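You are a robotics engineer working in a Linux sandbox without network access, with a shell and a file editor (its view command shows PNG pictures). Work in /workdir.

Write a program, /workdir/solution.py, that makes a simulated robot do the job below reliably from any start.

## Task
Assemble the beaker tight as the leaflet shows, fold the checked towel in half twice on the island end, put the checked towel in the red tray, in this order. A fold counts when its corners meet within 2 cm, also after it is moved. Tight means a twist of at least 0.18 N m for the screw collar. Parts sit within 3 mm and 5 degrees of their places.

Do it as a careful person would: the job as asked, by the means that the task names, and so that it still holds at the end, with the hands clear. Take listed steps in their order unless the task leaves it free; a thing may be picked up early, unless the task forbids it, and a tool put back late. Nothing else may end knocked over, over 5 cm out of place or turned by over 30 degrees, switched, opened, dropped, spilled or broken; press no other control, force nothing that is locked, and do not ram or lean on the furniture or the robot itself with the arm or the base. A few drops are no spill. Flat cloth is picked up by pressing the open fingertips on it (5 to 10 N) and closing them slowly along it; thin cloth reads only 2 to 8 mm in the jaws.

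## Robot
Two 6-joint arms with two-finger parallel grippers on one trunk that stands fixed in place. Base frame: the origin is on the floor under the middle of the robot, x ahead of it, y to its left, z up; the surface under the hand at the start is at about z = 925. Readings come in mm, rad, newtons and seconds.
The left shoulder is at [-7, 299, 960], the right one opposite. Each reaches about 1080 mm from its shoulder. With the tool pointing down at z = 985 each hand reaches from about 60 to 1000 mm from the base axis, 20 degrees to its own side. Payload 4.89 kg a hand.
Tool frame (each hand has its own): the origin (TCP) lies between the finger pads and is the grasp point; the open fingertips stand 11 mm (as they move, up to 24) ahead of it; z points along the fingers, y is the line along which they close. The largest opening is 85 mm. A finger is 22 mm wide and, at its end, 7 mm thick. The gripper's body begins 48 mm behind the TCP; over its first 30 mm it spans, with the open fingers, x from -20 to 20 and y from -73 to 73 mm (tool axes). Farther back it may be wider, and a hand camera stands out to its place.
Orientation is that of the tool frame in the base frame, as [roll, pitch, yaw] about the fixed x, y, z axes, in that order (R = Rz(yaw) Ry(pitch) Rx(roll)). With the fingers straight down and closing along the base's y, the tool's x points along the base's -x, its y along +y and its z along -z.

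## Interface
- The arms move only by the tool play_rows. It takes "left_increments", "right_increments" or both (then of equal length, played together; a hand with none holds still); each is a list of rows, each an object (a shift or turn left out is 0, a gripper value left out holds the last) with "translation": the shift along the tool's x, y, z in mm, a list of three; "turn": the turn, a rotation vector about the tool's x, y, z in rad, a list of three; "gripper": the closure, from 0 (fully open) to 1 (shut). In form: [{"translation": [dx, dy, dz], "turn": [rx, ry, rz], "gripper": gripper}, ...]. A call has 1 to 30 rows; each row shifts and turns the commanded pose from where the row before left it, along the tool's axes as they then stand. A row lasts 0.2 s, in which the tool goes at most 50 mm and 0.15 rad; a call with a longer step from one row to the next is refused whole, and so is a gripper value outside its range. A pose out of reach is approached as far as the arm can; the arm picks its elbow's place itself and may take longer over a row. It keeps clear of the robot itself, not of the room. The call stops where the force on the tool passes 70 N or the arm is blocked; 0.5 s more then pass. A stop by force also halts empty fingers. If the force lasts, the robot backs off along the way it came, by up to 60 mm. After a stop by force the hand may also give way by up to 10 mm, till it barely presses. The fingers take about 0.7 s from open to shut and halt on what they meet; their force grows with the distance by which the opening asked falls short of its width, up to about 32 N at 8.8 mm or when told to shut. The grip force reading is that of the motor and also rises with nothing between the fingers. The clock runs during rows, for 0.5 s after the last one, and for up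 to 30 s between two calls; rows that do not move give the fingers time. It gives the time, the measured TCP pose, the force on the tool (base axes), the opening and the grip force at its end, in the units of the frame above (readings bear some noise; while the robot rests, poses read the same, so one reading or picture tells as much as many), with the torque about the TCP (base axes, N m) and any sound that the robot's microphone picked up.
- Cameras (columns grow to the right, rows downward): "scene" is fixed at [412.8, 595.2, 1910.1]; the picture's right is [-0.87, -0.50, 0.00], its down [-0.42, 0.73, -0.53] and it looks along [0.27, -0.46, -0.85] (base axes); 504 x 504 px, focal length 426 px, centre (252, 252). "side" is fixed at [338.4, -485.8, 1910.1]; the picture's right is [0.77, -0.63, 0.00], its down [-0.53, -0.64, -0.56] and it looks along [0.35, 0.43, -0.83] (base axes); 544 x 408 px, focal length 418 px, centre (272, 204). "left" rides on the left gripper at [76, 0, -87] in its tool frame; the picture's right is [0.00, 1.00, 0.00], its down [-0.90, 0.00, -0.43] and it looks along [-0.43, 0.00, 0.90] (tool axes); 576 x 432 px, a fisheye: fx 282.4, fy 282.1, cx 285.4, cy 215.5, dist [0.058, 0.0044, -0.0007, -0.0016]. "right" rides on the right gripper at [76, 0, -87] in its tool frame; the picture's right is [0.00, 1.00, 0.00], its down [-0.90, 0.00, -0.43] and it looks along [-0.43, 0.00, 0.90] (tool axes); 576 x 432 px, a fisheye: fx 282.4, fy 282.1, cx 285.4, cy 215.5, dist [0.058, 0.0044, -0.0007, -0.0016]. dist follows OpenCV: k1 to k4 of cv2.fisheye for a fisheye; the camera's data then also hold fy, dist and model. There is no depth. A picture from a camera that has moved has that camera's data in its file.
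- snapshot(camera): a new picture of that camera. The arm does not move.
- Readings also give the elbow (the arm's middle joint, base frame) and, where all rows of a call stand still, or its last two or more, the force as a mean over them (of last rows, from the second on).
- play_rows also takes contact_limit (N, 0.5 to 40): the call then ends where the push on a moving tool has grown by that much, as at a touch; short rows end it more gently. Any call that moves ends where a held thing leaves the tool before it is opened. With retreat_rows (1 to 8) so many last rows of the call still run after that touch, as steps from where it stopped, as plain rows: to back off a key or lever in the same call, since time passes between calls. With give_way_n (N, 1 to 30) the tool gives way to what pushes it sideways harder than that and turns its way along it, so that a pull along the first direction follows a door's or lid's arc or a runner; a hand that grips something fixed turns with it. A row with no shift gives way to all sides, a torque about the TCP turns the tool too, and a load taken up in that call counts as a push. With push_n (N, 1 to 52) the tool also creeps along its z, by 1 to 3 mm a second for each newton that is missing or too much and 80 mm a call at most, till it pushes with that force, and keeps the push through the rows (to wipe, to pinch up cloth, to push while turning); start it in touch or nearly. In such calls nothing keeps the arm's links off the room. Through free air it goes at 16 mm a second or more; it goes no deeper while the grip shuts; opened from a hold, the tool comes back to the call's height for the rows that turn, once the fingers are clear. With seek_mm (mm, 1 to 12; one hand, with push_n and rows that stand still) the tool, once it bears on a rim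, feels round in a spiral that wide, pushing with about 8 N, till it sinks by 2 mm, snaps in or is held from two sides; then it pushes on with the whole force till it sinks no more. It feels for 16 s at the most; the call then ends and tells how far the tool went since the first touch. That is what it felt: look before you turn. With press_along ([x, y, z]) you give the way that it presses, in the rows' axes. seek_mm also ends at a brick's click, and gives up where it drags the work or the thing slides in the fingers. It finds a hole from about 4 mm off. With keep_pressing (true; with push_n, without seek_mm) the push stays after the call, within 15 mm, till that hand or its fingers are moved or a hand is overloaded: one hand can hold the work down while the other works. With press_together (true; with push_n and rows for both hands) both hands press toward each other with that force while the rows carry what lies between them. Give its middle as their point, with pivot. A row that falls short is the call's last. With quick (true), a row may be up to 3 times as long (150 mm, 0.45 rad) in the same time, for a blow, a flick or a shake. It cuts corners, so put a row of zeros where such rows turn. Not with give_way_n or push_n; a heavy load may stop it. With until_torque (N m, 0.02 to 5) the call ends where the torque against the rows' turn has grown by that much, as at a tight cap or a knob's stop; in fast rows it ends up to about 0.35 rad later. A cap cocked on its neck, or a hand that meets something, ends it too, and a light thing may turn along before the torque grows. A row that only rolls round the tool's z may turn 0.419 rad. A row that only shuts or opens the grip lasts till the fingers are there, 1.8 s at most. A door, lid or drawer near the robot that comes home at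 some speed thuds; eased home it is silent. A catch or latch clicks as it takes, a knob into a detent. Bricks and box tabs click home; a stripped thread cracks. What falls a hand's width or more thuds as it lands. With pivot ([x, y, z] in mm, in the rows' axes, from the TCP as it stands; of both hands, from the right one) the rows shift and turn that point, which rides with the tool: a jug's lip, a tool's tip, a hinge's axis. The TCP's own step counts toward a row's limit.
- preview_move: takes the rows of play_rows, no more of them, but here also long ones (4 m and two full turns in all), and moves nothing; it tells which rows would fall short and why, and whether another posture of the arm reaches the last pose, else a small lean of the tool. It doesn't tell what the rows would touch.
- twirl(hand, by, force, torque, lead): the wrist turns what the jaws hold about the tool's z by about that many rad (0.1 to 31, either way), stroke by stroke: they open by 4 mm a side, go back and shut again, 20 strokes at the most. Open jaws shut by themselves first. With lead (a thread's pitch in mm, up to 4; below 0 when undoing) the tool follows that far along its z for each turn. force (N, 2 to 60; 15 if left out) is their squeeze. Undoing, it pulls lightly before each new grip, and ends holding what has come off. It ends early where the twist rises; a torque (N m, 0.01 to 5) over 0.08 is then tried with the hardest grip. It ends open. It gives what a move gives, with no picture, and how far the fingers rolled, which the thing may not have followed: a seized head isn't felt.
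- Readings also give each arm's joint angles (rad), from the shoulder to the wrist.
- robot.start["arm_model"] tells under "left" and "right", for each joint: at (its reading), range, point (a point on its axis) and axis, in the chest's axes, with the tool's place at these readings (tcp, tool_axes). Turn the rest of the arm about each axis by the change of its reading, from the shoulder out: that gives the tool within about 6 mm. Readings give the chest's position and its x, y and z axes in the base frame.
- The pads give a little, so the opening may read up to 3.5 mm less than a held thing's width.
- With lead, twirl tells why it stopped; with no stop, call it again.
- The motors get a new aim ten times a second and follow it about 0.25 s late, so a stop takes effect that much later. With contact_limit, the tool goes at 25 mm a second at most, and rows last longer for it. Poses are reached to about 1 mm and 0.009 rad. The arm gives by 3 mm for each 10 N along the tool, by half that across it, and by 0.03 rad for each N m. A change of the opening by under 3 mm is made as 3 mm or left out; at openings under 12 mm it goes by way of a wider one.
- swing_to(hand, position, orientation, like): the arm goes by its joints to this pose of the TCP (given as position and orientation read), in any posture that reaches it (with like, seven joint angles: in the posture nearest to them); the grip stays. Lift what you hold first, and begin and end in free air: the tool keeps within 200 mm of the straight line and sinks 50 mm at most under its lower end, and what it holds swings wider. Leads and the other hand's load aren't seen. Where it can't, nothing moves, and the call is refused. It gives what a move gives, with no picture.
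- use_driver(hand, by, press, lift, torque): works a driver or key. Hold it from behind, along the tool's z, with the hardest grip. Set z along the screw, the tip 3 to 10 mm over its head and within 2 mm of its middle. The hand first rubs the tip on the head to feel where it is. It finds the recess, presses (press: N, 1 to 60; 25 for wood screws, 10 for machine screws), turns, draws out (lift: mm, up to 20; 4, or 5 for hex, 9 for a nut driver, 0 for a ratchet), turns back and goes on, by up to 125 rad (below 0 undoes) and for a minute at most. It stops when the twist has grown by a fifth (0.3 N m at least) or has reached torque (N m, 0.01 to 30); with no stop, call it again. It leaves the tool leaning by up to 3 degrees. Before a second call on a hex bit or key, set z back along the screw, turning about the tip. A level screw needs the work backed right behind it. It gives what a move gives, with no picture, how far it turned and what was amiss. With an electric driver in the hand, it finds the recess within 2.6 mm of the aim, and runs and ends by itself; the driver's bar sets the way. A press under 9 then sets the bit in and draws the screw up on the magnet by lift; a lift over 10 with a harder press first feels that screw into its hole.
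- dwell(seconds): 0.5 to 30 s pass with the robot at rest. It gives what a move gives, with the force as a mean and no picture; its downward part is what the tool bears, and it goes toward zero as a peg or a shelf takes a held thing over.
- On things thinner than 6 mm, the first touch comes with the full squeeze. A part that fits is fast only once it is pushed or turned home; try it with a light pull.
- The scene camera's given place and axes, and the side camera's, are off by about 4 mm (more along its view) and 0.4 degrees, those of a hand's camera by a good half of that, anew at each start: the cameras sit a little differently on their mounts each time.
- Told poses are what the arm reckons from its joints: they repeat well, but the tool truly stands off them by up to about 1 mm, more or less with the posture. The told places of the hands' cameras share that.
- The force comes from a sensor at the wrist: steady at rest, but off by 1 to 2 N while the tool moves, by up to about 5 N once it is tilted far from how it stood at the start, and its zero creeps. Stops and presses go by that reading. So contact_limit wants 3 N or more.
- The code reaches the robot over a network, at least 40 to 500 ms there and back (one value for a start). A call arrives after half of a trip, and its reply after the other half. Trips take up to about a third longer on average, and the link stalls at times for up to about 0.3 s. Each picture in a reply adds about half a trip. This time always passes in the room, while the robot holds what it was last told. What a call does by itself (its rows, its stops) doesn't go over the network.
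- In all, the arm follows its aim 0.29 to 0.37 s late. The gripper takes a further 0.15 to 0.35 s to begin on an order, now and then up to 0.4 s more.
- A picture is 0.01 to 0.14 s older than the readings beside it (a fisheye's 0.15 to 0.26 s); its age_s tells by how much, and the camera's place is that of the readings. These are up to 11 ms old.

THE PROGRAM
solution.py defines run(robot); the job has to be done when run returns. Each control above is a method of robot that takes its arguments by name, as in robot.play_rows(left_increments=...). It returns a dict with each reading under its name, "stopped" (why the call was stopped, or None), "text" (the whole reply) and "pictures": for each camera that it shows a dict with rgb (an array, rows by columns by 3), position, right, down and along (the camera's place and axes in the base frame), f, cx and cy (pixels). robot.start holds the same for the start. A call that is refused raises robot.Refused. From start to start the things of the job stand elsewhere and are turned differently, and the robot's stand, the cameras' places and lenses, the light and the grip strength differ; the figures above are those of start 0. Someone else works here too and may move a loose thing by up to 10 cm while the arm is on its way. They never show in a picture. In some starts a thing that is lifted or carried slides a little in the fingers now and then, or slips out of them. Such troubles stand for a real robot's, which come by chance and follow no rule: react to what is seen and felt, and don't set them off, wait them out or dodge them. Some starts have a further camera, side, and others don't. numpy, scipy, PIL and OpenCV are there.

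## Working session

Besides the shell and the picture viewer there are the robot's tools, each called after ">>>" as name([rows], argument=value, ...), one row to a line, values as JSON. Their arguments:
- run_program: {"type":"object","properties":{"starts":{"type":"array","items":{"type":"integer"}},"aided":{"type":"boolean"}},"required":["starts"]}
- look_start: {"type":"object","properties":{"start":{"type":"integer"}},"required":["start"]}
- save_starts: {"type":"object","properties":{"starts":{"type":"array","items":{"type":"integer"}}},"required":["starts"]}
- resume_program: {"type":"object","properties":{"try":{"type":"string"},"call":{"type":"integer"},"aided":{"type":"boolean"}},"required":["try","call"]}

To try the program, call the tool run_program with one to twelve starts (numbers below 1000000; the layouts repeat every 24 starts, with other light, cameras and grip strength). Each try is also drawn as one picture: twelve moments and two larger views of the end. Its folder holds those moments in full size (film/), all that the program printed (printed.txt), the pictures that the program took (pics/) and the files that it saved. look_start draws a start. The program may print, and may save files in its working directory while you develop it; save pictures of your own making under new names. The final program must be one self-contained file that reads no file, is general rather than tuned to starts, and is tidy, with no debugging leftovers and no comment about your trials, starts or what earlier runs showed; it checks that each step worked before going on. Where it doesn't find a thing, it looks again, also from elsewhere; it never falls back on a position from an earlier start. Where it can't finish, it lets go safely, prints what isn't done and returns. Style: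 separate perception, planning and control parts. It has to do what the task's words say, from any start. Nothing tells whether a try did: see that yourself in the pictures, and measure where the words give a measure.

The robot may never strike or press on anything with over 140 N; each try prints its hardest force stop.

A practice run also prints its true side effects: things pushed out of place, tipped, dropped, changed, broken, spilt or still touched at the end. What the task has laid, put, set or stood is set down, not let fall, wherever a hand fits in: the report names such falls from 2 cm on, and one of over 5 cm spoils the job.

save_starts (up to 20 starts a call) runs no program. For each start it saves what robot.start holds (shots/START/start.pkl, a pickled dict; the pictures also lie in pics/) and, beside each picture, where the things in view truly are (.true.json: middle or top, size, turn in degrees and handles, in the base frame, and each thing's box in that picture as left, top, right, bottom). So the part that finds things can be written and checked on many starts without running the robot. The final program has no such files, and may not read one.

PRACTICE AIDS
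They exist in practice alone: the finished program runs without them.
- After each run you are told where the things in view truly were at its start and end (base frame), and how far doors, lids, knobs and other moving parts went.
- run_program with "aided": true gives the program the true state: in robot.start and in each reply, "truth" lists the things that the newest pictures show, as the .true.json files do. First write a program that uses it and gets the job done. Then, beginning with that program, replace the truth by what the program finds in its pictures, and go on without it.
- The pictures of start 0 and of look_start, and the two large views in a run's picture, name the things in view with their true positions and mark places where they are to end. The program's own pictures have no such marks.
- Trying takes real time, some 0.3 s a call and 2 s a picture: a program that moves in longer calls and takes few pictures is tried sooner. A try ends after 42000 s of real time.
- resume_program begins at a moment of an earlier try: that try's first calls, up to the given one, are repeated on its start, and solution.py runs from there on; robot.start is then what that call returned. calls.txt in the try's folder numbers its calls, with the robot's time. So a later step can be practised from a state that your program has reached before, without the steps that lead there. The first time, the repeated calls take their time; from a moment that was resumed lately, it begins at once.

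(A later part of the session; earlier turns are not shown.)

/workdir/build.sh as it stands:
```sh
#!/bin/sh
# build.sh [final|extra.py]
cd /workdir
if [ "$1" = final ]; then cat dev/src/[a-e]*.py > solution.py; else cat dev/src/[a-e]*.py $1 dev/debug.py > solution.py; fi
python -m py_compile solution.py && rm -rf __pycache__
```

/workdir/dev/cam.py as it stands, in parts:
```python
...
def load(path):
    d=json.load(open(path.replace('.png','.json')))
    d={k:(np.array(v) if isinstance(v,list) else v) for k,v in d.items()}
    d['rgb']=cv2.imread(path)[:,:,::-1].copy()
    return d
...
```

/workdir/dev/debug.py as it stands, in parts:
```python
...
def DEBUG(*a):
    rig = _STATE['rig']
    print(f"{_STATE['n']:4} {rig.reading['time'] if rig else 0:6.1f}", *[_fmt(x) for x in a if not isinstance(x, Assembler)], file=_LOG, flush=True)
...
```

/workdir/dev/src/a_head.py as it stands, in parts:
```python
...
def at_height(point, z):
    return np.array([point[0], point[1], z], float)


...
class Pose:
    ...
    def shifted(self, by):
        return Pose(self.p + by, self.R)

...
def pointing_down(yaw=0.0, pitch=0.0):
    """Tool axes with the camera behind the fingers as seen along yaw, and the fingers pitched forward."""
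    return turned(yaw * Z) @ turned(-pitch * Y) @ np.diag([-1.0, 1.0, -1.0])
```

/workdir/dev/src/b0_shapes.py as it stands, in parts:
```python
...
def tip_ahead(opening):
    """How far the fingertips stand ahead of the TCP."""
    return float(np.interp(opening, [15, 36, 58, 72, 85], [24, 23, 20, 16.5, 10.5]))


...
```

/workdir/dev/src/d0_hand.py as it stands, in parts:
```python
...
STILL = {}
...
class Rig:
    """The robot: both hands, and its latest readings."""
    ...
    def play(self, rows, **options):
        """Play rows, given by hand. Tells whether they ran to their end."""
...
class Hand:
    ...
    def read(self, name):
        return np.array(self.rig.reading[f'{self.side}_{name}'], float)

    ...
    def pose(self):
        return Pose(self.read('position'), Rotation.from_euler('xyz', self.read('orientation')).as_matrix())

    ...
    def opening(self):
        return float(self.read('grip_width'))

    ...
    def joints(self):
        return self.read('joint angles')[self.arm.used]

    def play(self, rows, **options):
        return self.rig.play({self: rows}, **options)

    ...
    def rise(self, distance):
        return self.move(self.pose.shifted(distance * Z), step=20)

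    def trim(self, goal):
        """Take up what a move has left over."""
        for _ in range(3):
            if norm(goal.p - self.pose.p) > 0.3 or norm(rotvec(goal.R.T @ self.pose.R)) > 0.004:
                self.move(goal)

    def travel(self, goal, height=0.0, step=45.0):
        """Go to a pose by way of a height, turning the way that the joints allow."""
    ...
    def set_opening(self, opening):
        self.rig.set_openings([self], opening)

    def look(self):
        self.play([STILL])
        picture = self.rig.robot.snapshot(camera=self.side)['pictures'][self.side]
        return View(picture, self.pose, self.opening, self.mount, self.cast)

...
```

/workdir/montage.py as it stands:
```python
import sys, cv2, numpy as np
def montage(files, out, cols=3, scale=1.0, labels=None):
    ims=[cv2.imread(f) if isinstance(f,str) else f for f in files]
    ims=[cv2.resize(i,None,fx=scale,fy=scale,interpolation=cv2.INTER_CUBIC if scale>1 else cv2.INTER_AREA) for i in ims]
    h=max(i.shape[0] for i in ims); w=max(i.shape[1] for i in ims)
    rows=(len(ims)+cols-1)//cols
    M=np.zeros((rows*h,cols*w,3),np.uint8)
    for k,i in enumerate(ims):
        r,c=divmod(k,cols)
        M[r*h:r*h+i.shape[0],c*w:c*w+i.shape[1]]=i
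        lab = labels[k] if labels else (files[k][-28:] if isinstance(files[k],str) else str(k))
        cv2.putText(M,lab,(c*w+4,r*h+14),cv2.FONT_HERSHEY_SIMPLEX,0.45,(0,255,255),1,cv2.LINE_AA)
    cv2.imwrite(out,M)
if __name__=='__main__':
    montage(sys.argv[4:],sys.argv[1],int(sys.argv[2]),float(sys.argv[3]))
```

```bash
cd /workdir && cat dev/src/b3_flat.py dev/src/c0_arm.py dev/src/c1_grips.py; cat dev/lib.py
```

```text
@dataclass
class Quad:
    """Four corners on the island, anticlockwise from the near right one."""
    corners: np.ndarray

    @property
    def centre(self):
        return self.corners.mean(axis=0)

    @property
    def forward(self):
        return unit(self.corners[1] + self.corners[2] - self.corners[0] - self.corners[3])

    @property
    def leftward(self):
        return np.cross(Z, self.forward)

    @property
    def size(self):
        sides = norm(np.roll(self.corners, -1, axis=0) - self.corners)
        return (sides[:2] + sides[2:]) / 2

    def outside(self, points):
        """How far the points lie outside; below 0 inside."""
        sides = np.roll(self.corners, -1, axis=0) - self.corners
        return np.max([(points - corner) @ unit(np.cross(side, Z)) for corner, side in zip(self.corners, sides)], axis=0)


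class PlanView:
    """The island from above at one height, put together from several views."""

    def __init__(self, views, z, cell=2.0):
        self.views, self.z, self.cell = views, z, cell
        xs, ys = np.arange(220, 1120, cell), np.arange(-850, 700, cell)
        self.places = np.stack(np.broadcast_arrays(xs[:, None], ys[None], z), axis=-1).astype(np.float32)
        self.uv = [view.project(self.places) for view in views]
        self.seen = np.array([sample(view.sees(), uv) > 0.5 for view, uv in zip(views, self.uv)])

    def where(self, test):
        """The cells that pass the test in most of the views that show them."""
        votes = np.array([sample(np.float32(test(view)), uv) for view, uv in zip(self.views, self.uv)])
        return np.uint8((votes * self.seen).sum(axis=0) > 0.51 * self.seen.sum(axis=0))

    def tidied(self, mask, operation, width):
        disc = cv2.getStructuringElement(cv2.MORPH_ELLIPSE, (int(width / self.cell) | 1,) * 2)
        return cv2.morphologyEx(mask, operation, disc, borderType=cv2.BORDER_CONSTANT, borderValue=0)

    @staticmethod
    def largest(mask):
        labels, count = ndimage.label(mask)
        return labels == np.bincount(labels.ravel())[1:].argmax() + 1 if count else np.zeros(mask.shape, bool)

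    def rectangle(self, mask):
        corners = cv2.boxPoints(cv2.minAreaRect(np.ascontiguousarray(self.places[mask][:, :2])))
        offsets = corners - corners.mean(axis=0)
        corners = corners[np.argsort(np.arctan2(offsets[:, 1], offsets[:, 0]))]
        first = np.argmin([(corners[k] + corners[k - 1])[0] - (corners[k - 2] + corners[k - 3])[0] for k in range(4)])
        return Quad(np.c_[np.roll(corners, -first, axis=0), np.full(4, self.z)])


BOARD_TOP = TABLE + 12
TRAY_RIM = TABLE + 35


def find_board(views):
    plan = PlanView(views, BOARD_TOP)
    wood = plan.where(lambda view: (np.abs(view.red - view.blue - 0.55) < 0.22) & (view.blue < -0.2) & (view.red > 0.08))
    wood = plan.tidied(wood, cv2.MORPH_OPEN, 10) > 0
    if plan.largest(wood).sum() * plan.cell ** 2 < 20000:
        return None
    core = plan.rectangle(plan.largest(wood))
    longer = Quad(core.corners + np.outer([-70, 70, 70, -70], core.forward))
    return plan.rectangle(wood & (longer.outside(plan.places) < 0))


def find_clutter(views):
    """Points on the heap of orange cloth beside the board."""
    plan = PlanView(views, TABLE + 25, 8.0)
    heap = plan.tidied(plan.where(lambda view: (view.red > 0.28) & (view.blue < -0.4)), cv2.MORPH_OPEN, 24)
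    return plan.places[plan.tidied(heap, cv2.MORPH_ERODE, 24) > 0] + 20 * Z


def find_tray(views):
    plan = PlanView(views, TRAY_RIM)
    red = plan.where(lambda view: (view.red > 0.3) & (view.blue > -0.3 * view.red))
    red = plan.largest(plan.tidied(red, cv2.MORPH_CLOSE, 10))
    tray = plan.rectangle(red) if red.sum() * plan.cell ** 2 > 8000 else None
    return tray if tray and min(tray.size) > 170 and max(tray.size) < 330 else None


@dataclass
class Cloth(Quad):
    """The towel's outline. fill is the share of the four corners' area that it covers, stray what lies outside."""
    fill: float
    stray: float
    whole: bool


def find_towel(views, z=TABLE + 2):
    plan = PlanView(views, z, 1.5)
    stripes = plan.where(lambda view: (np.minimum(-view.red, -view.blue) > 0.13) & (view.light > -0.9)
                         & (view.blue > -0.6))
    stripes = plan.tidied(stripes, cv2.MORPH_OPEN, 3)
    cloth = plan.largest(plan.tidied(stripes, cv2.MORPH_CLOSE, 44))
    if cloth.sum() * plan.cell ** 2 < 8000:
        return None
    frame, points = plan.rectangle(cloth), plan.places[cloth & (stripes > 0)]
    lines = []
    for start, end in zip(frame.corners, np.roll(frame.corners, -1, axis=0)):
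        along = unit(end - start)
        out = np.cross(along, Z)
        u, v = (points - start) @ along, (points - start) @ out
        bins = np.int32(u / norm(end - start) * max(3, int(norm(end - start) / 38)) * 0.999)
        ends = np.array([(u[bins == k][v[bins == k].argmax()], v[bins == k].max()) for k in np.unique(bins)])
        slope = np.median([(b[1] - a[1]) / (b[0] - a[0]) for a in ends for b in ends if b[0] > a[0] + 25])
        offset = np.median(ends[:, 1] - slope * ends[:, 0]) + plan.cell / 2
        normal = out - slope * along
        lines.append(np.r_[normal[:2], normal @ (start + offset * out)])
    pairs = [np.array([lines[k - 1], lines[k]]) for k in range(4)]
    quad = Quad(np.array([at_height(np.linalg.solve(pair[:, :2], pair[:, 2]), z) for pair in pairs]))
    depth = quad.outside(plan.places)
    return Cloth(quad.corners, cloth[depth < -12].mean(), max(0.0, np.percentile(depth[cloth], 99.9)),
                 plan.seen.any(axis=0)[np.abs(depth) < 8].mean() > 0.97)



# ======================================================================================================
# Planning
# ======================================================================================================

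class ArmModel:
    """The joints of one arm, to tell beforehand where its tool can go."""

    def __init__(self, start, side):
        model = start['arm_model'][side]
        self.used = norm(np.array(model['axis'])) > 0.5
        chest = Pose(np.array(start['chest position'], float), np.array(start['chest axes'], float).T)
        self.axes = unit(np.array(model['axis'])[self.used] @ chest.R.T)
        self.points = chest(np.array(model['point'])[self.used])
        self.rest = np.array(model['at'])[self.used]
        self.low, self.high = np.array(model['range'])[self.used].T
        self.tool = Pose(chest(model['tcp']), Rotation.from_euler('xyz', start[side + '_orientation']).as_matrix())

    def forward(self, joints):
        """The tool's pose, and each joint's point and axis."""
        frame, points, axes = Pose(np.zeros(3)), [], []
        for point, axis, angle in zip(self.points, self.axes, joints - self.rest):
            points.append(frame(point))
            axes.append(frame.R @ axis)
            R = turned(axis * angle)
            frame = frame @ Pose(point - R @ point, R)
        return frame @ self.tool, np.array(points), np.array(axes)

    def solve(self, pose, spare=0.2):
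        """Joint angles for a pose in the arm's usual posture, or None where they'd come near a limit."""
        joints = self.rest.copy()
        for _ in range(40):
            tool, points, axes = self.forward(joints)
            joints[-1] += axes[-1] @ tool.axis * np.arctan2(tool.R[:, 1] @ pose.R[:, 0] - tool.R[:, 0] @ pose.R[:, 1],
                                                            tool.R[:, 0] @ pose.R[:, 0] + tool.R[:, 1] @ pose.R[:, 1])
            joints[-1] = (joints[-1] + np.pi) % (2 * np.pi) - np.pi
            tool, points, axes = self.forward(joints)
            error = np.r_[pose.p - tool.p, 300 * rotvec(pose.R @ tool.R.T)]
            if norm(error) < 0.3:
                inside = np.all(joints > self.low + spare) and np.all(joints < self.high - spare)
                return joints if inside else None
            slopes = np.vstack([np.cross(axes, tool.p - points).T, 300 * axes.T])
            step = np.linalg.solve(slopes.T @ slopes + 25 * np.eye(6), slopes.T @ error)
            joints[:-1] = np.clip(joints + step / max(1, 2.5 * np.abs(step).max()), self.low, self.high)[:-1]
            joints[-1] += step[-1]
        return None

    def reaches(self, *poses):
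        return all(self.solve(pose) is not None for pose in poses)


class Scene:
    """What is known of the things on the island."""

    def __init__(self):
        self.poses = {}
        self.board = None
        self.clutter = np.zeros((0, 3))

    def others(self, *shapes):
        return [(shape, pose) for shape, pose in self.poses.items() if shape not in shapes]

    def obstacles(self, *ignored):
        points = [pose(shape.points * [share, share, 1]) for shape, pose in self.others(*ignored)
                  for share in ((1, 0.5) if shape.round else (1,))]
        return np.vstack([self.clutter, *points])

    def floor(self, points):
        return np.where(self.board.outside(points) < 5, BOARD_TOP, TABLE + 1)

    def free_spot(self, wish, room, *ignored):
        """The place on the bare island nearest to the wished one that has so much room around it."""
        spots, obstacles = grid(at_height(wish, TABLE), 120, 15), self.obstacles(*ignored)[:, :2]
        spots = spots[spots[:, 0] > wish[0] - 20]
        gaps = np.minimum(norm(spots[:, None, :2] - obstacles).min(axis=1), self.board.outside(spots) + 30)
        return spots[np.argmin(norm(spots - wish) + 10 * np.maximum(room - gaps, 0))]


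@dataclass
class Grip:
    """A way to hold a shape: the tool's pose in the shape's frame as it closes, and once the pads have righted it."""
    tool: Pose
    held: Pose
    width: float
    opening: float
    cost: float


def pads_at(point, approach, closing, width):
    """The tool pose that has the point between the pads, 8 mm behind their tips."""
    return Pose(point + (8 - tip_ahead(width)) * approach, np.c_[np.cross(closing, approach), closing, approach])


ROUND_GRIPS = {CUP: (55.8, 48), SPOUT: (14.5, 16), COLLAR: (58, 17.5), COVER: (56, 30)}


def round_grips(shape):
    width, deepest = ROUND_GRIPS[shape]
    for turn in np.linspace(-np.pi, np.pi, 24, endpoint=False):
        for pitch in (0, -0.22, 0.22, -0.45, 0.45):
            for less in (0, 3):
                depth = deepest - less - 8 * np.cos(pitch) - 9 * abs(np.sin(pitch))
                tool = pads_at(-depth * Z, turned(pitch * heading(turn)) @ -Z, heading(turn), width)
                for spare in (22, 12):
                    yield Grip(tool, tool, width, width + spare, 3 * abs(pitch) + 0.2 * less + 0.4 * (spare < 20))


def handle_grips():
    """The ring by the bend of a handle; the pads turn the handle into their own plane."""
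    for side in (-1, 1):
        bend = Pose(np.array([side * 50, 0, -4.5]))
        for closing in (Y, -Y):
            for pitch in (0, 0.25, 0.5):
                for depth in (17, 12, 7):
                    approach = turned(side * pitch * Y) @ -Z
                    held = pads_at(bend.p - depth * Z, approach, closing, 9)
                    camera_outside = held.R[0, 0] * side > 0
                    for skew in (0, -0.2, 0.2, -0.4, 0.4):
                        tool = bend @ Pose(np.zeros(3), turned(skew * X)) @ bend.inverse() @ held
                        yield Grip(tool, held, 9, 24 + 30 * abs(skew),
                                   1.5 * pitch + 0.08 * (17 - depth) + 2 * abs(skew) + 0.5 * camera_outside)


def band_grips():
    """The ring by the flat faces of its band: good enough to move it, though not to fit it."""
    for turn in np.radians([50, 70, 90, 110, 130, -50, -70, -90, -110, -130]):
        point = 27 * heading(turn) - 4.25 * Z
        for closing in (Z, -Z):
            for pitch in (0, -0.35, 0.35):
                held = pads_at(point, -heading(turn + pitch), closing, 8.5)
                yield Grip(held, held, 8.5, 28, abs(pitch) + abs(np.cos(turn)))


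def grips_for(shape):
    return list(handle_grips() if shape is RING else round_grips(shape))


def backed_off(tool, distance):
    return tool.shifted(-distance * tool.axis)


def clearance(tool, opening, obstacles):
    """The gap between the gripper, with its camera, and the nearest of the points."""
    local = tool.inverse()(obstacles[norm(obstacles - tool.p) < 170])
    gap, tip = opening / 2, tip_ahead(opening)
    local[:, 1] = np.abs(local[:, 1])
    blocks = [([-11, gap, -30], [11, gap + 7, tip + 2]), ([-8, gap, -30], [8, gap + 13, tip - 7]),
              ([-16, gap - 1, -40], [16, gap + 18, tip - 39]), ([-20, 0, -160], [20, 0.4 * gap + 52, -44]),
              ([-42, 0, -160], [100, 42, -62])]
    return min(norm(np.maximum(np.maximum(low - local, local - high), 0)).min(initial=99)
               for low, high in np.array(blocks))


def height_over_floor(tool, grip, scene):
    points = tool(np.vstack(gripper_pieces(grip.opening) + gripper_pieces(grip.width)))
    return (points[:, 2] - scene.floor(points)).min()


def rated_grips(shape, pose, grips, scene):
    """The grips that touch nothing else, best first, each with its tool pose."""
    obstacles, rated = scene.obstacles(shape), []
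    for grip in grips:
        tool = pose @ grip.tool
        lean = angle_between(tool.axis, -Z)
        if lean < 1.1 and height_over_floor(tool, grip, scene) > 0.8:
            gap = min(clearance(backed_off(tool, back), grip.opening, obstacles) for back in (0, 25))
            if gap > 1.5:
                crowded = (max(0, 14 - gap) / 7) ** 2
                rated.append((grip.cost + 0.7 * lean + crowded + 0.15 * (1 + tool.R[0, 0]), grip, tool))
    return [(grip, tool) for _, grip, tool in sorted(rated, key=lambda entry: entry[0])]


def choose_grip(shape, pose, grips, scene, arm):
    for grip, tool in rated_grips(shape, pose, grips, scene):
        if arm.reaches(tool, backed_off(tool, 70), tool.shifted(70 * Z)):
            return grip
    return None


def resting(shape, R, spot):
    """The pose in which a shape so turned rests with its middle over a spot."""
    return Pose(spot - at_height(R @ shape.middle, (shape.points @ R[2]).min()), R)


def handier_pose(pose, held, spot, scene, arm):
    """Where to lay the ring, as it lies now but turned, so that it can then be taken by a handle."""
    for turn in sorted(np.linspace(-np.pi, np.pi, 16, endpoint=False), key=abs):
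        new = resting(RING, turned(turn * Z) @ pose.R, spot)
        tool = new @ held.inverse()
        if arm.reaches(tool, tool.shifted(90 * Z)) and choose_grip(RING, new, grips_for(RING), scene, arm):
            return new
    return None


def upright_turns(shape, held, tool):
    """Upright orientations for a held shape, those first that need the least turning of the tool."""
    if shape is RING:
        options = [turned(turn * Z) for turn in (0, np.pi, 0.5, -0.5, np.pi - 0.5, np.pi + 0.5)]
        return sorted(options, key=lambda R: (abs(R[0, 1]) > 0.1, (R @ held.R.T)[0, 0]))
    upright = turn_onto((tool @ held).axis, Z) @ tool.R @ held.R
    options = [turned(turn * Z) @ upright for turn in np.linspace(-np.pi, np.pi, 16, endpoint=False)]
    return sorted(options, key=lambda R: (R @ held.R.T)[0, 0])


def cruising_height(start, goal, hang, obstacles):
    """The TCP's height that takes what hangs so far below it over everything between two places."""
    way = (goal - start)[:2]
    offsets = obstacles[:, :2] - start[:2]
    aside = norm(offsets - np.outer(np.clip(offsets @ way / (way @ way + 1e-9), 0, 1), way))
    return obstacles[aside < 105, 2].max(initial=BOARD_TOP) + 18 + hang


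def looking_at(target, yaw, distance, mount, arm, pitch=0.0):
    """A tool pose within reach from which the camera has the target a little above the picture's middle."""
    sight = mount.R @ unit([0, -0.07, 1])
    for share, more in [(1, 0), (1, 0.15), (0.7, 0.3), (0.4, 0.45), (0, 0.6)]:
        R = pointing_down(share * yaw, pitch + more)
        tool = Pose(target - R @ (distance * sight + mount.p), R)
        if arm.reaches(tool, tool.shifted(20 * Z)):
            return tool
    raise Trouble('a place that has to be looked at is out of reach')

import pickle,time,sys,glob
sys.path[:0]=['/workdir']
from montage import montage
for f in sorted(glob.glob('/workdir/dev/src/[abc]*.py')): exec(compile(open(f).read(),f,'exec'))
np.set_printoptions(precision=2,suppress=True,linewidth=170)
I=Pose(np.zeros(3))
STARTS=(0,1,2,3,4,5,6,7,8,9,10,12)
def data(s): return pickle.load(open(f'/workdir/runs/017_start{s}/data.pkl','rb'))
def bgr(v,k=1): 
    im=np.clip(v.rgb[:,:,::-1]-4,0,255).astype(np.uint8)
    return cv2.resize(im,None,fx=k,fy=k,interpolation=cv2.INTER_CUBIC) if k!=1 else im
def overlay(v,shape,pose,half=55,k=3,col=(0,0,255)):
    im=bgr(v,k); e=outline(v,shape,pose)
    for u in e.uv: cv2.circle(im,tuple(np.int32((u+.5)*k)),1,col,-1)
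    c=np.int32(v.project(pose(shape.middle))*k); h=half*k
    im=cv2.copyMakeBorder(im,h,h,h,h,0); c=np.clip(c,0,[576*k,432*k])
    return im[c[1]:c[1]+2*h,c[0]:c[0]+2*h]
def views_of(D,side='right'):
    d=[d for d in D if d['side']==side and d['tag']=='start'][0]
    v=View(d['pic'],Pose(d['p'],d['R']),d['width']); mount,_=calibrate(v)
    d=[d for d in D if d['side']==side and d['tag'] in('over','towel')][0]
    cast=v.cast
    return [(d['tag'],View(d['pic'],Pose(d['p'],d['R']),d['width'],mount,cast)) for d in D if d['side']==side]
NAMES={'cup':'beaker cup','handle ring':'handle ring','spout':'spout','screw collar':'screw collar','cover':'spout cover'}
```

```bash
cd /workdir && cat runs/018_start0/log.txt | cut -c1-190; ls runs/018_start0 runs/018_start0/film
```

```text
  17   25.2   search handle ring [ 831.1 -218.3  980.3] tilt 7 0.82 err [ 0.9  0.4 -4.5] truetilt 6
  17   25.2   search cup [ 550.6 -257.1 1042.1] tilt 0 0.70 err [-1.4 -1.1 -1.4] truetilt 0
  17   25.2   search screw collar [ 588.3 -376.1  955.5] tilt 0 0.77 err [-0.7 -2.1 -3.3] truetilt 0
  17   25.2   search post [ 805.2 -283.7  986.4] tilt 0 0.88 
  17   25.2   search spout [ 669.4 -318.6  973.7] tilt 0 0.88 err [-0.6 -1.6 -3.3] truetilt 0
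  17   25.2   search cover [ 766.8 -388.8  977.8] tilt 0 0.71 err [ 0.8 -1.8 -3.2] truetilt 0
  23   43.9   follow cup [ 552.3 -256.7 1042.7] tilt 0 0.57 err [ 0.3 -0.7 -0.8] truetilt 0
  23   43.9   search cup [ 552.4 -256.8 1042.6] tilt 0 0.57 err [ 0.4 -0.8 -0.9] truetilt 0
  28   51.0   support cup 0.00 err [-88.7 -19.7  -0.8] truetilt 0
  29   52.6 take cup False opening 78.30 lean 0.12
  35   62.1   follow cup [ 544.4 -262.8 1042.6] tilt 0 0.00 err [-96.6 -25.8  -0.9] truetilt 0
  35   62.1   search cup [ 641.6 -237.4 1042.5] tilt 0 0.55 err [ 0.6 -0.4 -1. ] truetilt 0
  43   82.7   follow cup [ 641.5 -238.1 1043.7] tilt 0 0.49 err [ 0.5 -1.1  0.2] truetilt 0
  43   82.7   search cup [ 641.5 -238.1 1043.8] tilt 0 0.48 err [ 0.5 -1.1  0.3] truetilt 0
  48   88.5   support cup 0.43 err [ 0.2 -0.7 -0.1] truetilt 0
  53   97.3 take cup True opening 56.10 lean 0.24
  56   99.3   held cup 0.30 moved [ 0.6  0.1 -0.1] [ 0.1  0.6 -0. ] err [-0.5 -0.5  0.1] truetilt 0
  59  104.4   held cup 0.58 moved [ 0.4  0.1 -0.3] [0.2 0.9 0.1] err [ 0.6 -0.3  0.3] truetilt 0
  61  107.8   lowered 0.26 F [-0.2  0.1  0.6]
  70  123.9   follow handle ring [ 830.5 -219.6  982.1] tilt 7 0.75 err [ 0.3 -0.6 -2.8] truetilt 6
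  75  132.9   support handle ring 0.66 err [ 0.3 -0.4 -1.5] truetilt 6
  80  140.5 take handle ring True opening 8.70 lean 6.71
  83  142.7   held handle ring 0.33 moved [-1.1  0.1  0.1] [-0.4 -0.3 -0.3] err [-0.  -0.7 -0.5] truetilt 6
  86  149.4   held handle ring 0.33 moved [-1.2  0.   0.2] [ 0.1 -0.2 -0.2] err [ 1.  -0.1 -1.1] truetilt 0
  89  153.5   held handle ring 0.26 moved [-0.9 -0.  -0.2] [ 0.  -0.5 -0.1] err [-0.3 -0.7 -0.7] truetilt 1
  89  153.5 cup 0.75 0.52 [-1.3  0.   0. ]
  92  157.2 hover
  93  160.6   lowered -1.10 F [-0.3  0.2  0.9]
  93  160.6 seated handle ring -1.10
 101  174.4   follow spout [ 670.3 -317.9  974.9] tilt 0 0.89 err [ 0.3 -0.9 -2.1] truetilt 0
 106  182.0   support spout 0.88 err [ 0.3 -0.7 -0.6] truetilt 0
 111  188.9 take spout True opening 14.70 lean 0.51
 114  190.9   held spout 0.70 moved [ 0.3 -0.4 -1.3] [ 0.  -0.5  0. ] err [-0.3 -0.   0.5] truetilt 0
 117  196.0   held spout 0.55 moved [ 0.3  0.  -0.2] [0.1 0.2 0. ] err [-0.7 -0.2  1.4] truetilt 1
 120  199.4   held spout 0.73 moved [ 0.  -0.1 -0. ] [-0.3 -0.1 -0.1] err [-0.3 -1.1  0.6] truetilt 1
 120  199.4 cup 0.63 0.43 [-1.1 -0.2 -0. ]
 122  201.8 hover
 123  203.8   lowered 0.82 F [-0.1  0.8  0.8]
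 123  203.8 seated spout 0.82
 132  220.2   follow screw collar [ 589.4 -374.8  956.6] tilt 0 0.69 err [ 0.4 -0.8 -2.1] truetilt 0
 137  227.5   support screw collar 0.57 err [ 0.1 -0.4 -0.7] truetilt 0
 142  234.9 take screw collar True opening 56.40 lean 0.21
 145  237.0   held screw collar 0.64 moved [ 0.1  0.2 -0.4] [-0.1 -0.4  0. ] err [ 0.3 -0.1 -0. ] truetilt 0
 148  241.9   held screw collar 0.64 moved [-0.2  0.1  0.2] [-0.1 -0.2  0.1] err [ 0.3 -0.7 -0.4] truetilt 1
 151  245.4   held screw collar 0.52 moved [ 0.5 -0.  -0.5] [ 0.1  0.3 -0. ] err [ 0.2 -0.1 -0.2] truetilt 0
 151  245.4 cup 0.65 0.45 [-0.5 -0.1  0. ]
 154  249.0 hover
 155  250.4   lowered 9.30 F [-0.1  0.4 -0.5]
 155  250.4 seated screw collar 9.30
 156  252.3 pushed [ 0.3  0.2 -0.4]
 167  274.1   !! stopped in row 29 (right hand): the torque grew by the amount asked; the commanded pose is now the measured on
 167  280.8 stroke 1047.40 [ 436.6 -404.1 1038.7] 1.85 [-0.1 -0.   0. ] stopped in row 29 (right hand): the torque grew by the amount asked; the commanded pose is now the measured one
 169  283.9 twist 0.23 [ 437.7 -403.9 1038.2]
 170  285.2 twist 0.21 [ 438.1 -404.3 1038.2]
 171  286.6 twist 0.19 [ 437.9 -404.2 1038.2]
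 172  287.9 twist 0.21 [ 437.7 -404.6 1038.1]
 173  289.2 twist 0.19 [ 437.6 -404.3 1038.1]
 174  290.5 twist 0.22 [ 437.9 -404.3 1038.1]
 184  317.9   follow cover [ 766.9 -387.6  979.1] tilt 0 0.65 err [ 0.9 -0.6 -1.9] truetilt 0
 189  324.9   support cover 0.43 err [ 0.5 -1.3 -0.6] truetilt 0
 194  332.4 take cover True opening 55.20 lean 0.24
 197  334.5   held cover 0.57 moved [ 0.7  0.3 -0.9] [ 0.3  2.  -0.1] err [-0.3 -0.3  0. ] truetilt 1
 200  340.8   held cover 0.72 moved [ 1.2 -0.1 -1.3] [ 0.4 -3.2 -0.1] err [-1.1  0.   1.7] truetilt 2
 203  344.5   held cover 0.71 moved [ 0.1 -0.2 -0.1] [-0.9 -0.4 -0.1] err [-1.4 -0.5  2.1] truetilt 2
 203  344.5 cup 0.03 0.03 [-0.1 -0.4  0. ]
 206  348.2 hover
 207  349.5   lowered 8.61 F [-0.3 -0.1  0.1]
 207  349.5 seated cover 8.61
 208  351.4 pushed [ 0.9 -0.6  3.4]
 216  363.2 cover touch [-0.8 -0.   6.6]
 217  365.5 press 15 [ 0.4 -0.7  5.2] 
 218  367.9 press 30 [ 0.7 -0.3  4.5] 
 219  370.2 press 42 [0.4 0.1 3.9] 
 220  372.5 press 52 [0.9 0.2 3.6] 
 221  372.5   !! stopped in row 4 (right hand): the held thing left the tool; the commanded pose is now the measured one
 221  373.9 end; real s 369.41
runs/018_start0:
calls.txt
film
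film.png
log.txt
pics
printed.txt
solution.py
views.pkl

runs/018_start0/film:
00_0s.png
01_20s.png
02_49s.png
03_69s.png
04_97s.png
05_115s.png
06_148s.png
07_177s.png
08_223s.png
09_264s.png
10_335s.png
11_374s.png
```

```bash
cd /workdir && sed -n '160,205p' runs/018_start0/calls.txt | cut -c1-170; ls runs/018_start0/pics | tail -30 | tr '\n' ' '; cat montage.py
```

```text
160 264.1 s play_rows
161 267.0 s play_rows
162 268.2 s play_rows
163 269.3 s play_rows
164 270.4 s play_rows
165 272.5 s play_rows
166 274.1 s play_rows
167 280.8 s play_rows
168 282.6 s play_rows
169 283.9 s play_rows
170 285.2 s play_rows
171 286.6 s play_rows
172 287.9 s play_rows
173 289.2 s play_rows
174 290.5 s play_rows
175 293.1 s play_rows
176 294.4 s play_rows
177 301.2 s play_rows
178 307.7 s play_rows
179 308.6 s play_rows
180 308.8 s snapshot
181 315.6 s play_rows
182 317.0 s play_rows
183 317.9 s play_rows
184 318.0 s snapshot
185 319.7 s play_rows
186 322.6 s play_rows
187 324.0 s play_rows
188 324.9 s play_rows
189 325.1 s snapshot
190 326.3 s play_rows
191 327.4 s play_rows
192 328.6 s play_rows
193 330.9 s play_rows
194 332.4 s play_rows
195 333.6 s play_rows
196 334.5 s play_rows
197 334.7 s snapshot
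198 339.9 s play_rows
199 340.8 s play_rows
200 340.9 s snapshot
201 343.6 s play_rows
202 344.5 s play_rows
203 344.7 s snapshot
204 345.9 s play_rows
205 347.0 s play_rows
139_right.json 139_right.png 142_right.json 142_right.png 146_right.json 146_right.png 155_right.json 155_right.png 159_right.json 159_right.png 165_right.json 165_right.png 174_right.json 174_right.png 177_right.json 177_right.png 180_right.json 180_right.png 213_right.json 213_right.png 218_right.json 218_right.png 223_right.json 223_right.png 231_right.json 231_right.png 235_right.json 235_right.png 238_right.json 238_right.png import sys, cv2, numpy as np
def montage(files, out, cols=3, scale=1.0, labels=None):
    ims=[cv2.imread(f) if isinstance(f,str) else f for f in files]
    ims=[cv2.resize(i,None,fx=scale,fy=scale,interpolation=cv2.INTER_CUBIC if scale>1 else cv2.INTER_AREA) for i in ims]
    h=max(i.shape[0] for i in ims); w=max(i.shape[1] for i in ims)
    rows=(len(ims)+cols-1)//cols
    M=np.zeros((rows*h,cols*w,3),np.uint8)
    for k,i in enumerate(ims):
        r,c=divmod(k,cols)
        M[r*h:r*h+i.shape[0],c*w:c*w+i.shape[1]]=i
        lab = labels[k] if labels else (files[k][-28:] if isinstance(files[k],str) else str(k))
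        cv2.putText(M,lab,(c*w+4,r*h+14),cv2.FONT_HERSHEY_SIMPLEX,0.45,(0,255,255),1,cv2.LINE_AA)
    cv2.imwrite(out,M)
if __name__=='__main__':
    montage(sys.argv[4:],sys.argv[1],int(sys.argv[2]),float(sys.argv[3]))
```

View /workdir/runs/018_start0/film.png

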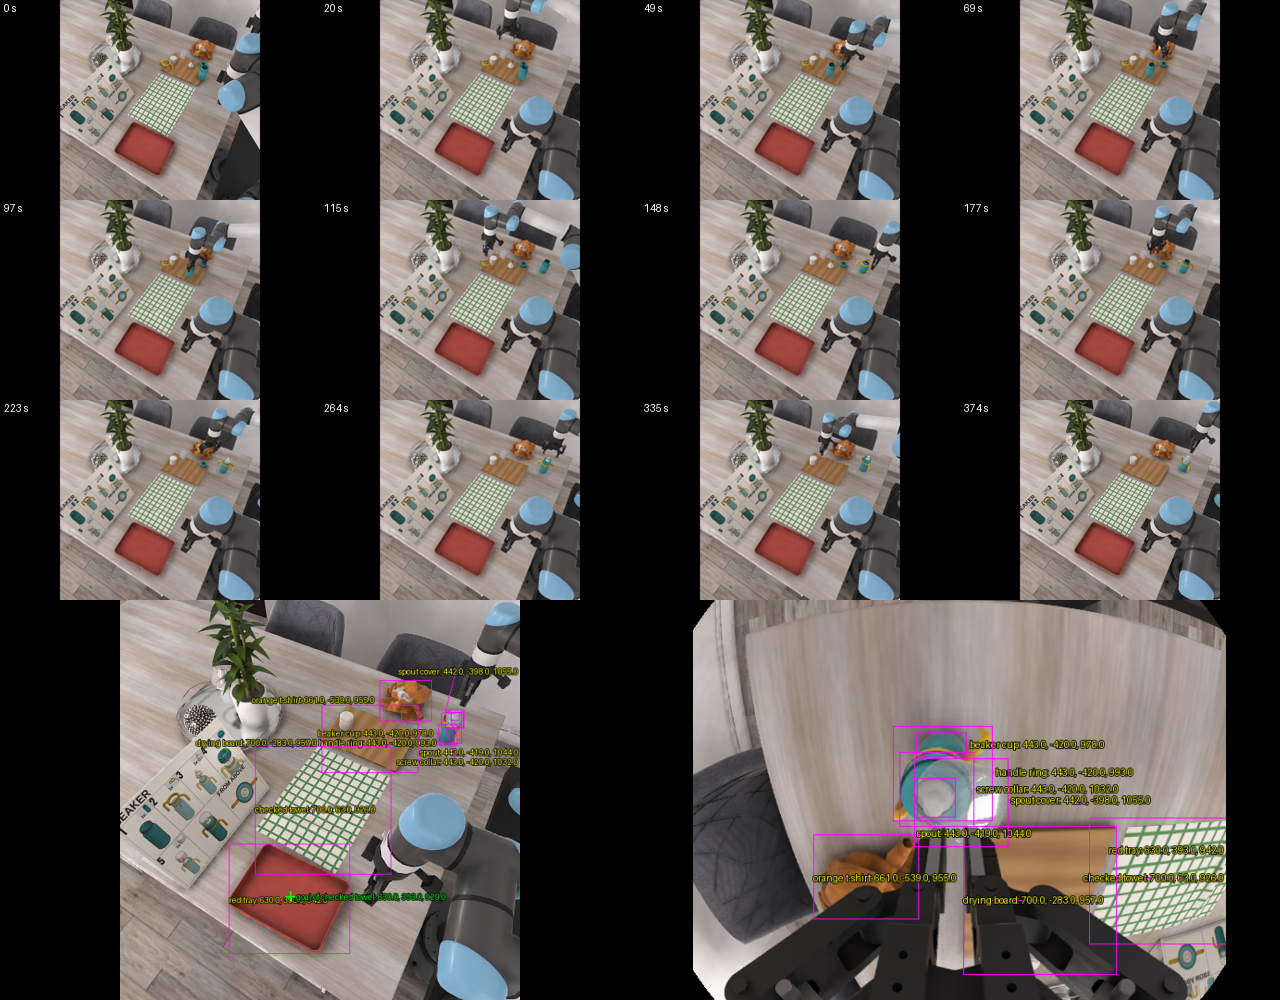

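```bash
cd /workdir && python -c "
import pickle,numpy as np
V=pickle.load(open('runs/018_start0/views.pkl','rb'))
for v in V:
    t=v['truth'].get('beaker cup')
    print(v['n'], np.round(v['tool'][0]), t and (t['centre'], t.get('tilt'), t.get('yaw', t.get('turn'))))
print(V[-1]['truth']['beaker cup'])
print(V[-1]['truth']['handle ring'])
"; cat runs/018_start0/printed.txt | tail -5
```

```text
4 [ 430.  330. 1230.] ([552.0, -256.0, 990.0], 0, 13.0)
8 [ 469. -330. 1230.] ([552.0, -256.0, 990.0], 0, 13.0)
11 [ 718. -386. 1210.] ([552.0, -256.0, 990.0], 0, 13.0)
14 [ 716. -276. 1210.] ([552.0, -256.0, 990.0], 0, 13.0)
17 [ 690. -331. 1212.] ([552.0, -256.0, 990.0], 0, 13.0)
20 [ 537. -276. 1155.] ([552.0, -256.0, 990.0], 0, 13.0)
23 [ 536. -239. 1156.] ([552.0, -256.0, 990.0], 0, 13.0)
28 [ 552. -257. 1064.] ([641.0, -237.0, 990.0], 0, 32.0)
32 [ 540. -276. 1156.] ([641.0, -237.0, 990.0], 0, 32.0)
35 [ 538. -240. 1156.] ([641.0, -237.0, 990.0], 0, 32.0)
39 [ 645. -260. 1157.] ([641.0, -237.0, 990.0], 0, 32.0)
43 [ 619. -239. 1156.] ([641.0, -237.0, 990.0], 0, 32.0)
48 [ 642. -238. 1066.] ([641.0, -237.0, 990.0], 0, 32.0)
56 [ 641. -238. 1034.] ([641.0, -237.0, 1008.0], 0, 32.0)
59 [ 437. -404. 1024.] ([436.0, -404.0, 998.0], 0, 32.0)
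66 [ 813. -220. 1102.] ([436.0, -403.0, 978.0], 0, 33.0)
70 [ 829. -204. 1102.] ([436.0, -403.0, 978.0], 0, 33.0)
75 [ 784. -221. 1014.] ([436.0, -403.0, 978.0], 0, 33.0)
83 [ 780. -221. 1002.] ([436.0, -403.0, 978.0], 0, 33.0)
86 [ 386. -312. 1094.] ([436.0, -403.0, 978.0], 0, 33.0)
89 [ 386. -404. 1044.] ([436.0, -403.0, 978.0], 0, 33.0)
98 [ 662. -330. 1096.] ([436.0, -403.0, 978.0], 0, 33.0)
101 [ 661. -309. 1097.] ([436.0, -403.0, 978.0], 0, 33.0)
106 [ 670. -318. 1006.] ([436.0, -403.0, 978.0], 0, 33.0)
114 [ 670. -318. 1002.] ([436.0, -403.0, 978.0], 0, 33.0)
117 [ 438. -314. 1134.] ([436.0, -403.0, 978.0], 0, 33.0)
120 [ 436. -404. 1088.] ([436.0, -403.0, 978.0], 0, 33.0)
128 [ 582. -384. 1080.] ([436.0, -403.0, 978.0], 0, 33.0)
132 [ 581. -369. 1080.] ([436.0, -403.0, 978.0], 0, 33.0)
137 [ 590. -375.  978.] ([436.0, -403.0, 978.0], 0, 33.0)
145 [ 589. -374.  979.] ([436.0, -403.0, 978.0], 0, 33.0)
148 [ 448. -314. 1113.] ([436.0, -403.0, 978.0], 0, 33.0)
151 [ 436. -404. 1067.] ([436.0, -403.0, 978.0], 0, 33.0)
180 [ 759. -400. 1100.] ([442.0, -420.0, 978.0], 0, 11.0)
184 [ 757. -379. 1099.] ([442.0, -420.0, 978.0], 0, 11.0)
189 [ 767. -388. 1001.] ([442.0, -420.0, 978.0], 0, 11.0)
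197 [ 767. -388.  988.] ([442.0, -420.0, 978.0], 0, 11.0)
200 [ 437. -314. 1134.] ([442.0, -420.0, 978.0], 0, 11.0)
203 [ 437. -404. 1083.] ([442.0, -420.0, 978.0], 0, 11.0)
{'name': 'beaker cup', 'centre': [442.0, -420.0, 978.0], 'size': [56.0, 56.0, 107.0], 'yaw': 11.0, 'tilt': 0, 'foot_top_z': [925.0, 1032.0]}
{'name': 'handle ring', 'centre': [442.0, -421.0, 993.0], 'size': [124.0, 60.0, 54.0], 'yaw': 131.0, 'tilt': 0, 'foot_top_z': [965.0, 1020.0]}
```

```bash
cd /workdir
cat > dev/x1.py <<'EOF'

def run(robot):
    import pickle
    start = pickle.load(open('/workdir/shots/0/start.pkl', 'rb'))
    now = robot.start
    robot.start = start
    rig = Rig(robot); rig.reading = now
    hand = rig.right
    def truth():
        hand.look(); t = _T
        DEBUG('   truth', *[(k[:8], t[k]['centre'], t[k]['yaw'], t[k]['foot_top_z'][1]) for k in ('beaker cup', 'handle ring', 'screw collar')])
    top = np.array([436.3, -403.5, 1045.5])
    truth()
    for stroke in range(3):
        bearing = np.arctan2(*(top - hand.arm.points[0])[1::-1])
        tool = Pose(top + (tip_ahead(53) - 5.5) * Z, pointing_down(bearing + 2.2))
        hand.set_opening(68)
        hand.travel(tool.shifted(25 * Z), hand.pose.p[2])
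        hand.trim(tool)
        hand.set_opening(0)
        DEBUG('grip', hand.opening, hand.pose.p, hand.read('ft_force'), hand.read('moment') * 100)
        hand.play([STILL] * 5, push_n=20)
        DEBUG('push', hand.opening, hand.pose.p, hand.read('ft_force'), hand.read('moment') * 100)
        for k in range(3):
            done = not hand.play([{'turn': [0, 0, 0.16]}] * 10, push_n=20, until_torque=0.08)
            DEBUG('stroke', hand.opening, hand.pose.p, hand.joints[-1], hand.read('ft_force'), hand.read('moment') * 100)
            if done: break
        truth()
        if done:
            hand.play([STILL] * 6, push_n=50)
            for _ in range(6):
                hand.play([{'turn': [0, 0, 0.025]}] * 3, push_n=50)
                DEBUG('twist', hand.opening, hand.pose.p, hand.joints[-1], hand.read('ft_force'), hand.read('moment') * 100)
            truth()
        z = hand.pose.p[2]
        hand.play([STILL] * 8, push_n=1)
        DEBUG('eased', hand.pose.p, hand.read('ft_force'), hand.read('moment') * 100)
        top = at_height(hand.pose.p, top[2] - 2.3)
        hand.set_opening(68)
        DEBUG('open', hand.pose.p, hand.read('ft_force'))
        hand.rise(35)
        truth()
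        if done: break
EOF
./build.sh dev/x1.py; sed -n '154,160p' runs/018_start0/calls.txt
```

```text
154 249.0 s play_rows
155 250.4 s play_rows
156 252.3 s play_rows
157 254.1 s play_rows
158 255.8 s play_rows
159 257.4 s play_rows
160 264.1 s play_rows
```

>>> resume_program(try="018_start0", call=158, aided=true)

```text
start 0: the program ran to its end; ended at 344 s after 48 calls; force stops 0; side effects: none; picture: runs/019_start0/film.png
truly, at the start (base frame, mm): beaker cup middle [552.0, -256.0, 990.0], turned 13.0 degrees; handle ring middle [827.0, -219.0, 958.0], turned -179.0 degrees; spout middle [670.0, -317.0, 957.0], turned 119.0 degrees; screw collar middle [589.0, -374.0, 948.0], turned -77.0 degrees; spout cover middle [766.0, -387.0, 959.0], turned -73.0 degrees; checked towel middle [700.0, 63.0, 926.0], its own corners [[551.0, 267.0, 926.0], [550.0, -144.0, 926.0], [850.0, -144.0, 926.0], [848.0, 267.0, 926.0]], 100% lying open; island end top [640.0, -62.0, 925.0], turned -90.0 degrees; tray top [630.0, 393.0, 929.0], turned -87.0 degrees
truly, at the end (base frame, mm): beaker cup middle [438.0, -404.0, 978.0], turned 27.0 degrees; handle ring middle [438.0, -404.0, 993.0], turned 174.0 degrees; spout middle [438.0, -404.0, 1044.0], turned 110.0 degrees; screw collar middle [438.0, -404.0, 1030.0], turned 97.0 degrees; spout cover middle [766.0, -387.0, 959.0], turned -73.0 degrees; checked towel middle [700.0, 63.0, 926.0], its own corners [[551.0, 267.0, 926.0], [550.0, -144.0, 926.0], [850.0, -144.0, 926.0], [848.0, 267.0, 926.0]], 100% lying open; island end top [640.0, -62.0, 925.0], turned -90.0 degrees; tray top [630.0, 393.0, 929.0], turned -87.0 degrees; orange t-shirt middle [661.0, -539.0, 955.0], its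 own corners (two of the hem, then the upper outer ends) [[629.0, -550.0, 934.0], [655.0, -557.0, 926.0], [719.0, -625.0, 926.0], [634.0, -439.0, 927.0]], the middle of its top edge [705.0, -522.0, 927.0], 21% lying open; drying board middle [700.0, -283.0, 957.0], turned -90.0 degrees; red tray middle [630.0, 393.0, 942.0], turned -87.0 degrees
```

```bash
cd /workdir && cut -c1-200 runs/019_start0/log.txt
```

```text
   2  256.8    truth (beaker c, (437.00, -402.00, 978.00), 33.00, 1032.00) (handle r, (437.00, -403.00, 993.00), 180.00, 1020.00) (screw co, (437.00, -402.00, 1034.00), -54.00, 1045.00)
   9  273.4 grip 52.50 [ 436.2 -403.1 1060.8] [-0.3  0.  -0.1] [ 1. -3.  0.]
  10  275.1 push 52.50 [ 436.8 -403.  1059.5] [-2.5  0.9 19.7] [1. 4. 3.]
  11  278.6 stroke 52.50 [ 436.9 -403.5 1058.4] -0.97 [-1.   2.3 19.5] [1. 9. 6.]
  12  281.3 stroke 52.50 [ 436.8 -403.4 1057.4] 0.64 [ 0.2  0.  19.2] [-14.   7.   4.]
  13  284.1 stroke 52.50 [ 436.8 -403.4 1056.7] 2.23 [ 0.1  0.5 18.4] [-7. 10.  4.]
  15  285.0    truth (beaker c, (437.00, -403.00, 978.00), 32.00, 1032.00) (handle r, (438.00, -403.00, 992.00), 178.00, 1020.00) (screw co, (437.00, -403.00, 1032.00), 31.00, 1043.00)
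  16  287.5 eased [ 436.5 -403.5 1057. ] [ 0.3 -0.2  2.2] [-5.  2.  1.]
  17  289.1 open [ 436.5 -403.4 1055.9] [-0.4  0.5 -0.2]
  20  291.3    truth (beaker c, (436.00, -403.00, 978.00), 32.00, 1032.00) (handle r, (437.00, -404.00, 993.00), 178.00, 1020.00) (screw co, (436.00, -403.00, 1032.00), 31.00, 1043.00)
  28  315.6 grip 51.90 [ 436.1 -404.2 1059.2] [-0.3  0.3  1.9] [-4.  0.  2.]
  29  317.4 push 51.60 [ 436.3 -403.9 1058.9] [-1.4 -0.9 18.8] [-6.  3.  3.]
  30  320.1 stroke 51.90 [ 436.5 -403.8 1056.2] -0.97 [-3.2  0.7 20.3] [7. 8. 3.]
  31  322.8 stroke 51.90 [ 436.7 -403.9 1055.2] 0.63 [-0.3  0.  19.4] [-12.  -1.   4.]
  32  322.8   !! stopped in row 10 (right hand): the torque grew by the amount asked; the commanded pose is now the measured on
  32  325.6 stroke 51.60 [ 436.5 -403.6 1054.7] 2.06 [-0.4  0.4  1.7] [ 2. -6. -1.]
  34  326.5    truth (beaker c, (436.00, -403.00, 979.00), 31.00, 1032.00) (handle r, (437.00, -404.00, 993.00), 178.00, 1020.00) (screw co, (436.00, -403.00, 1030.00), 123.00, 1041.00)
  36  329.9 twist 51.60 [ 437.  -403.8 1054.4] 2.13 [-4.5  2.2 48.9] [19. 35.  6.]
  37  331.3 twist 51.60 [ 437.3 -403.7 1054.3] 2.20 [-6.8  0.1 51.5] [31. 29. 13.]
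  38  332.6 twist 51.60 [ 437.4 -403.8 1054.3] 2.28 [-4.4  1.8 48.9] [27. 18. 12.]
  39  333.9 twist 51.60 [ 437.8 -404.  1054.5] 2.35 [-4.5  1.8 51.4] [30. 24. 18.]
  40  335.3 twist 51.60 [ 437.9 -404.  1054.5] 2.42 [-4.1  1.5 48.6] [31. 25. 23.]
  41  336.6 twist 51.60 [ 438.2 -404.  1054.5] 2.50 [-3.4  1.4 48.2] [33. 26. 26.]
  43  337.5    truth (beaker c, (438.00, -404.00, 978.00), 27.00, 1032.00) (handle r, (439.00, -404.00, 992.00), 174.00, 1019.00) (screw co, (438.00, -404.00, 1030.00), 97.00, 1040.00)
  44  340.1 eased [ 437.4 -404.1 1054.7] [0.4 0.5 2.5] [-5.  9. -1.]
  45  341.4 open [ 437.2 -404.1 1053.4] [0.  0.5 0. ]
  48  343.6    truth (beaker c, (438.00, -404.00, 978.00), 27.00, 1032.00) (handle r, (438.00, -404.00, 993.00), 174.00, 1020.00) (screw co, (438.00, -404.00, 1030.00), 97.00, 1041.00)
  48  343.6 end; real s 123.68
```

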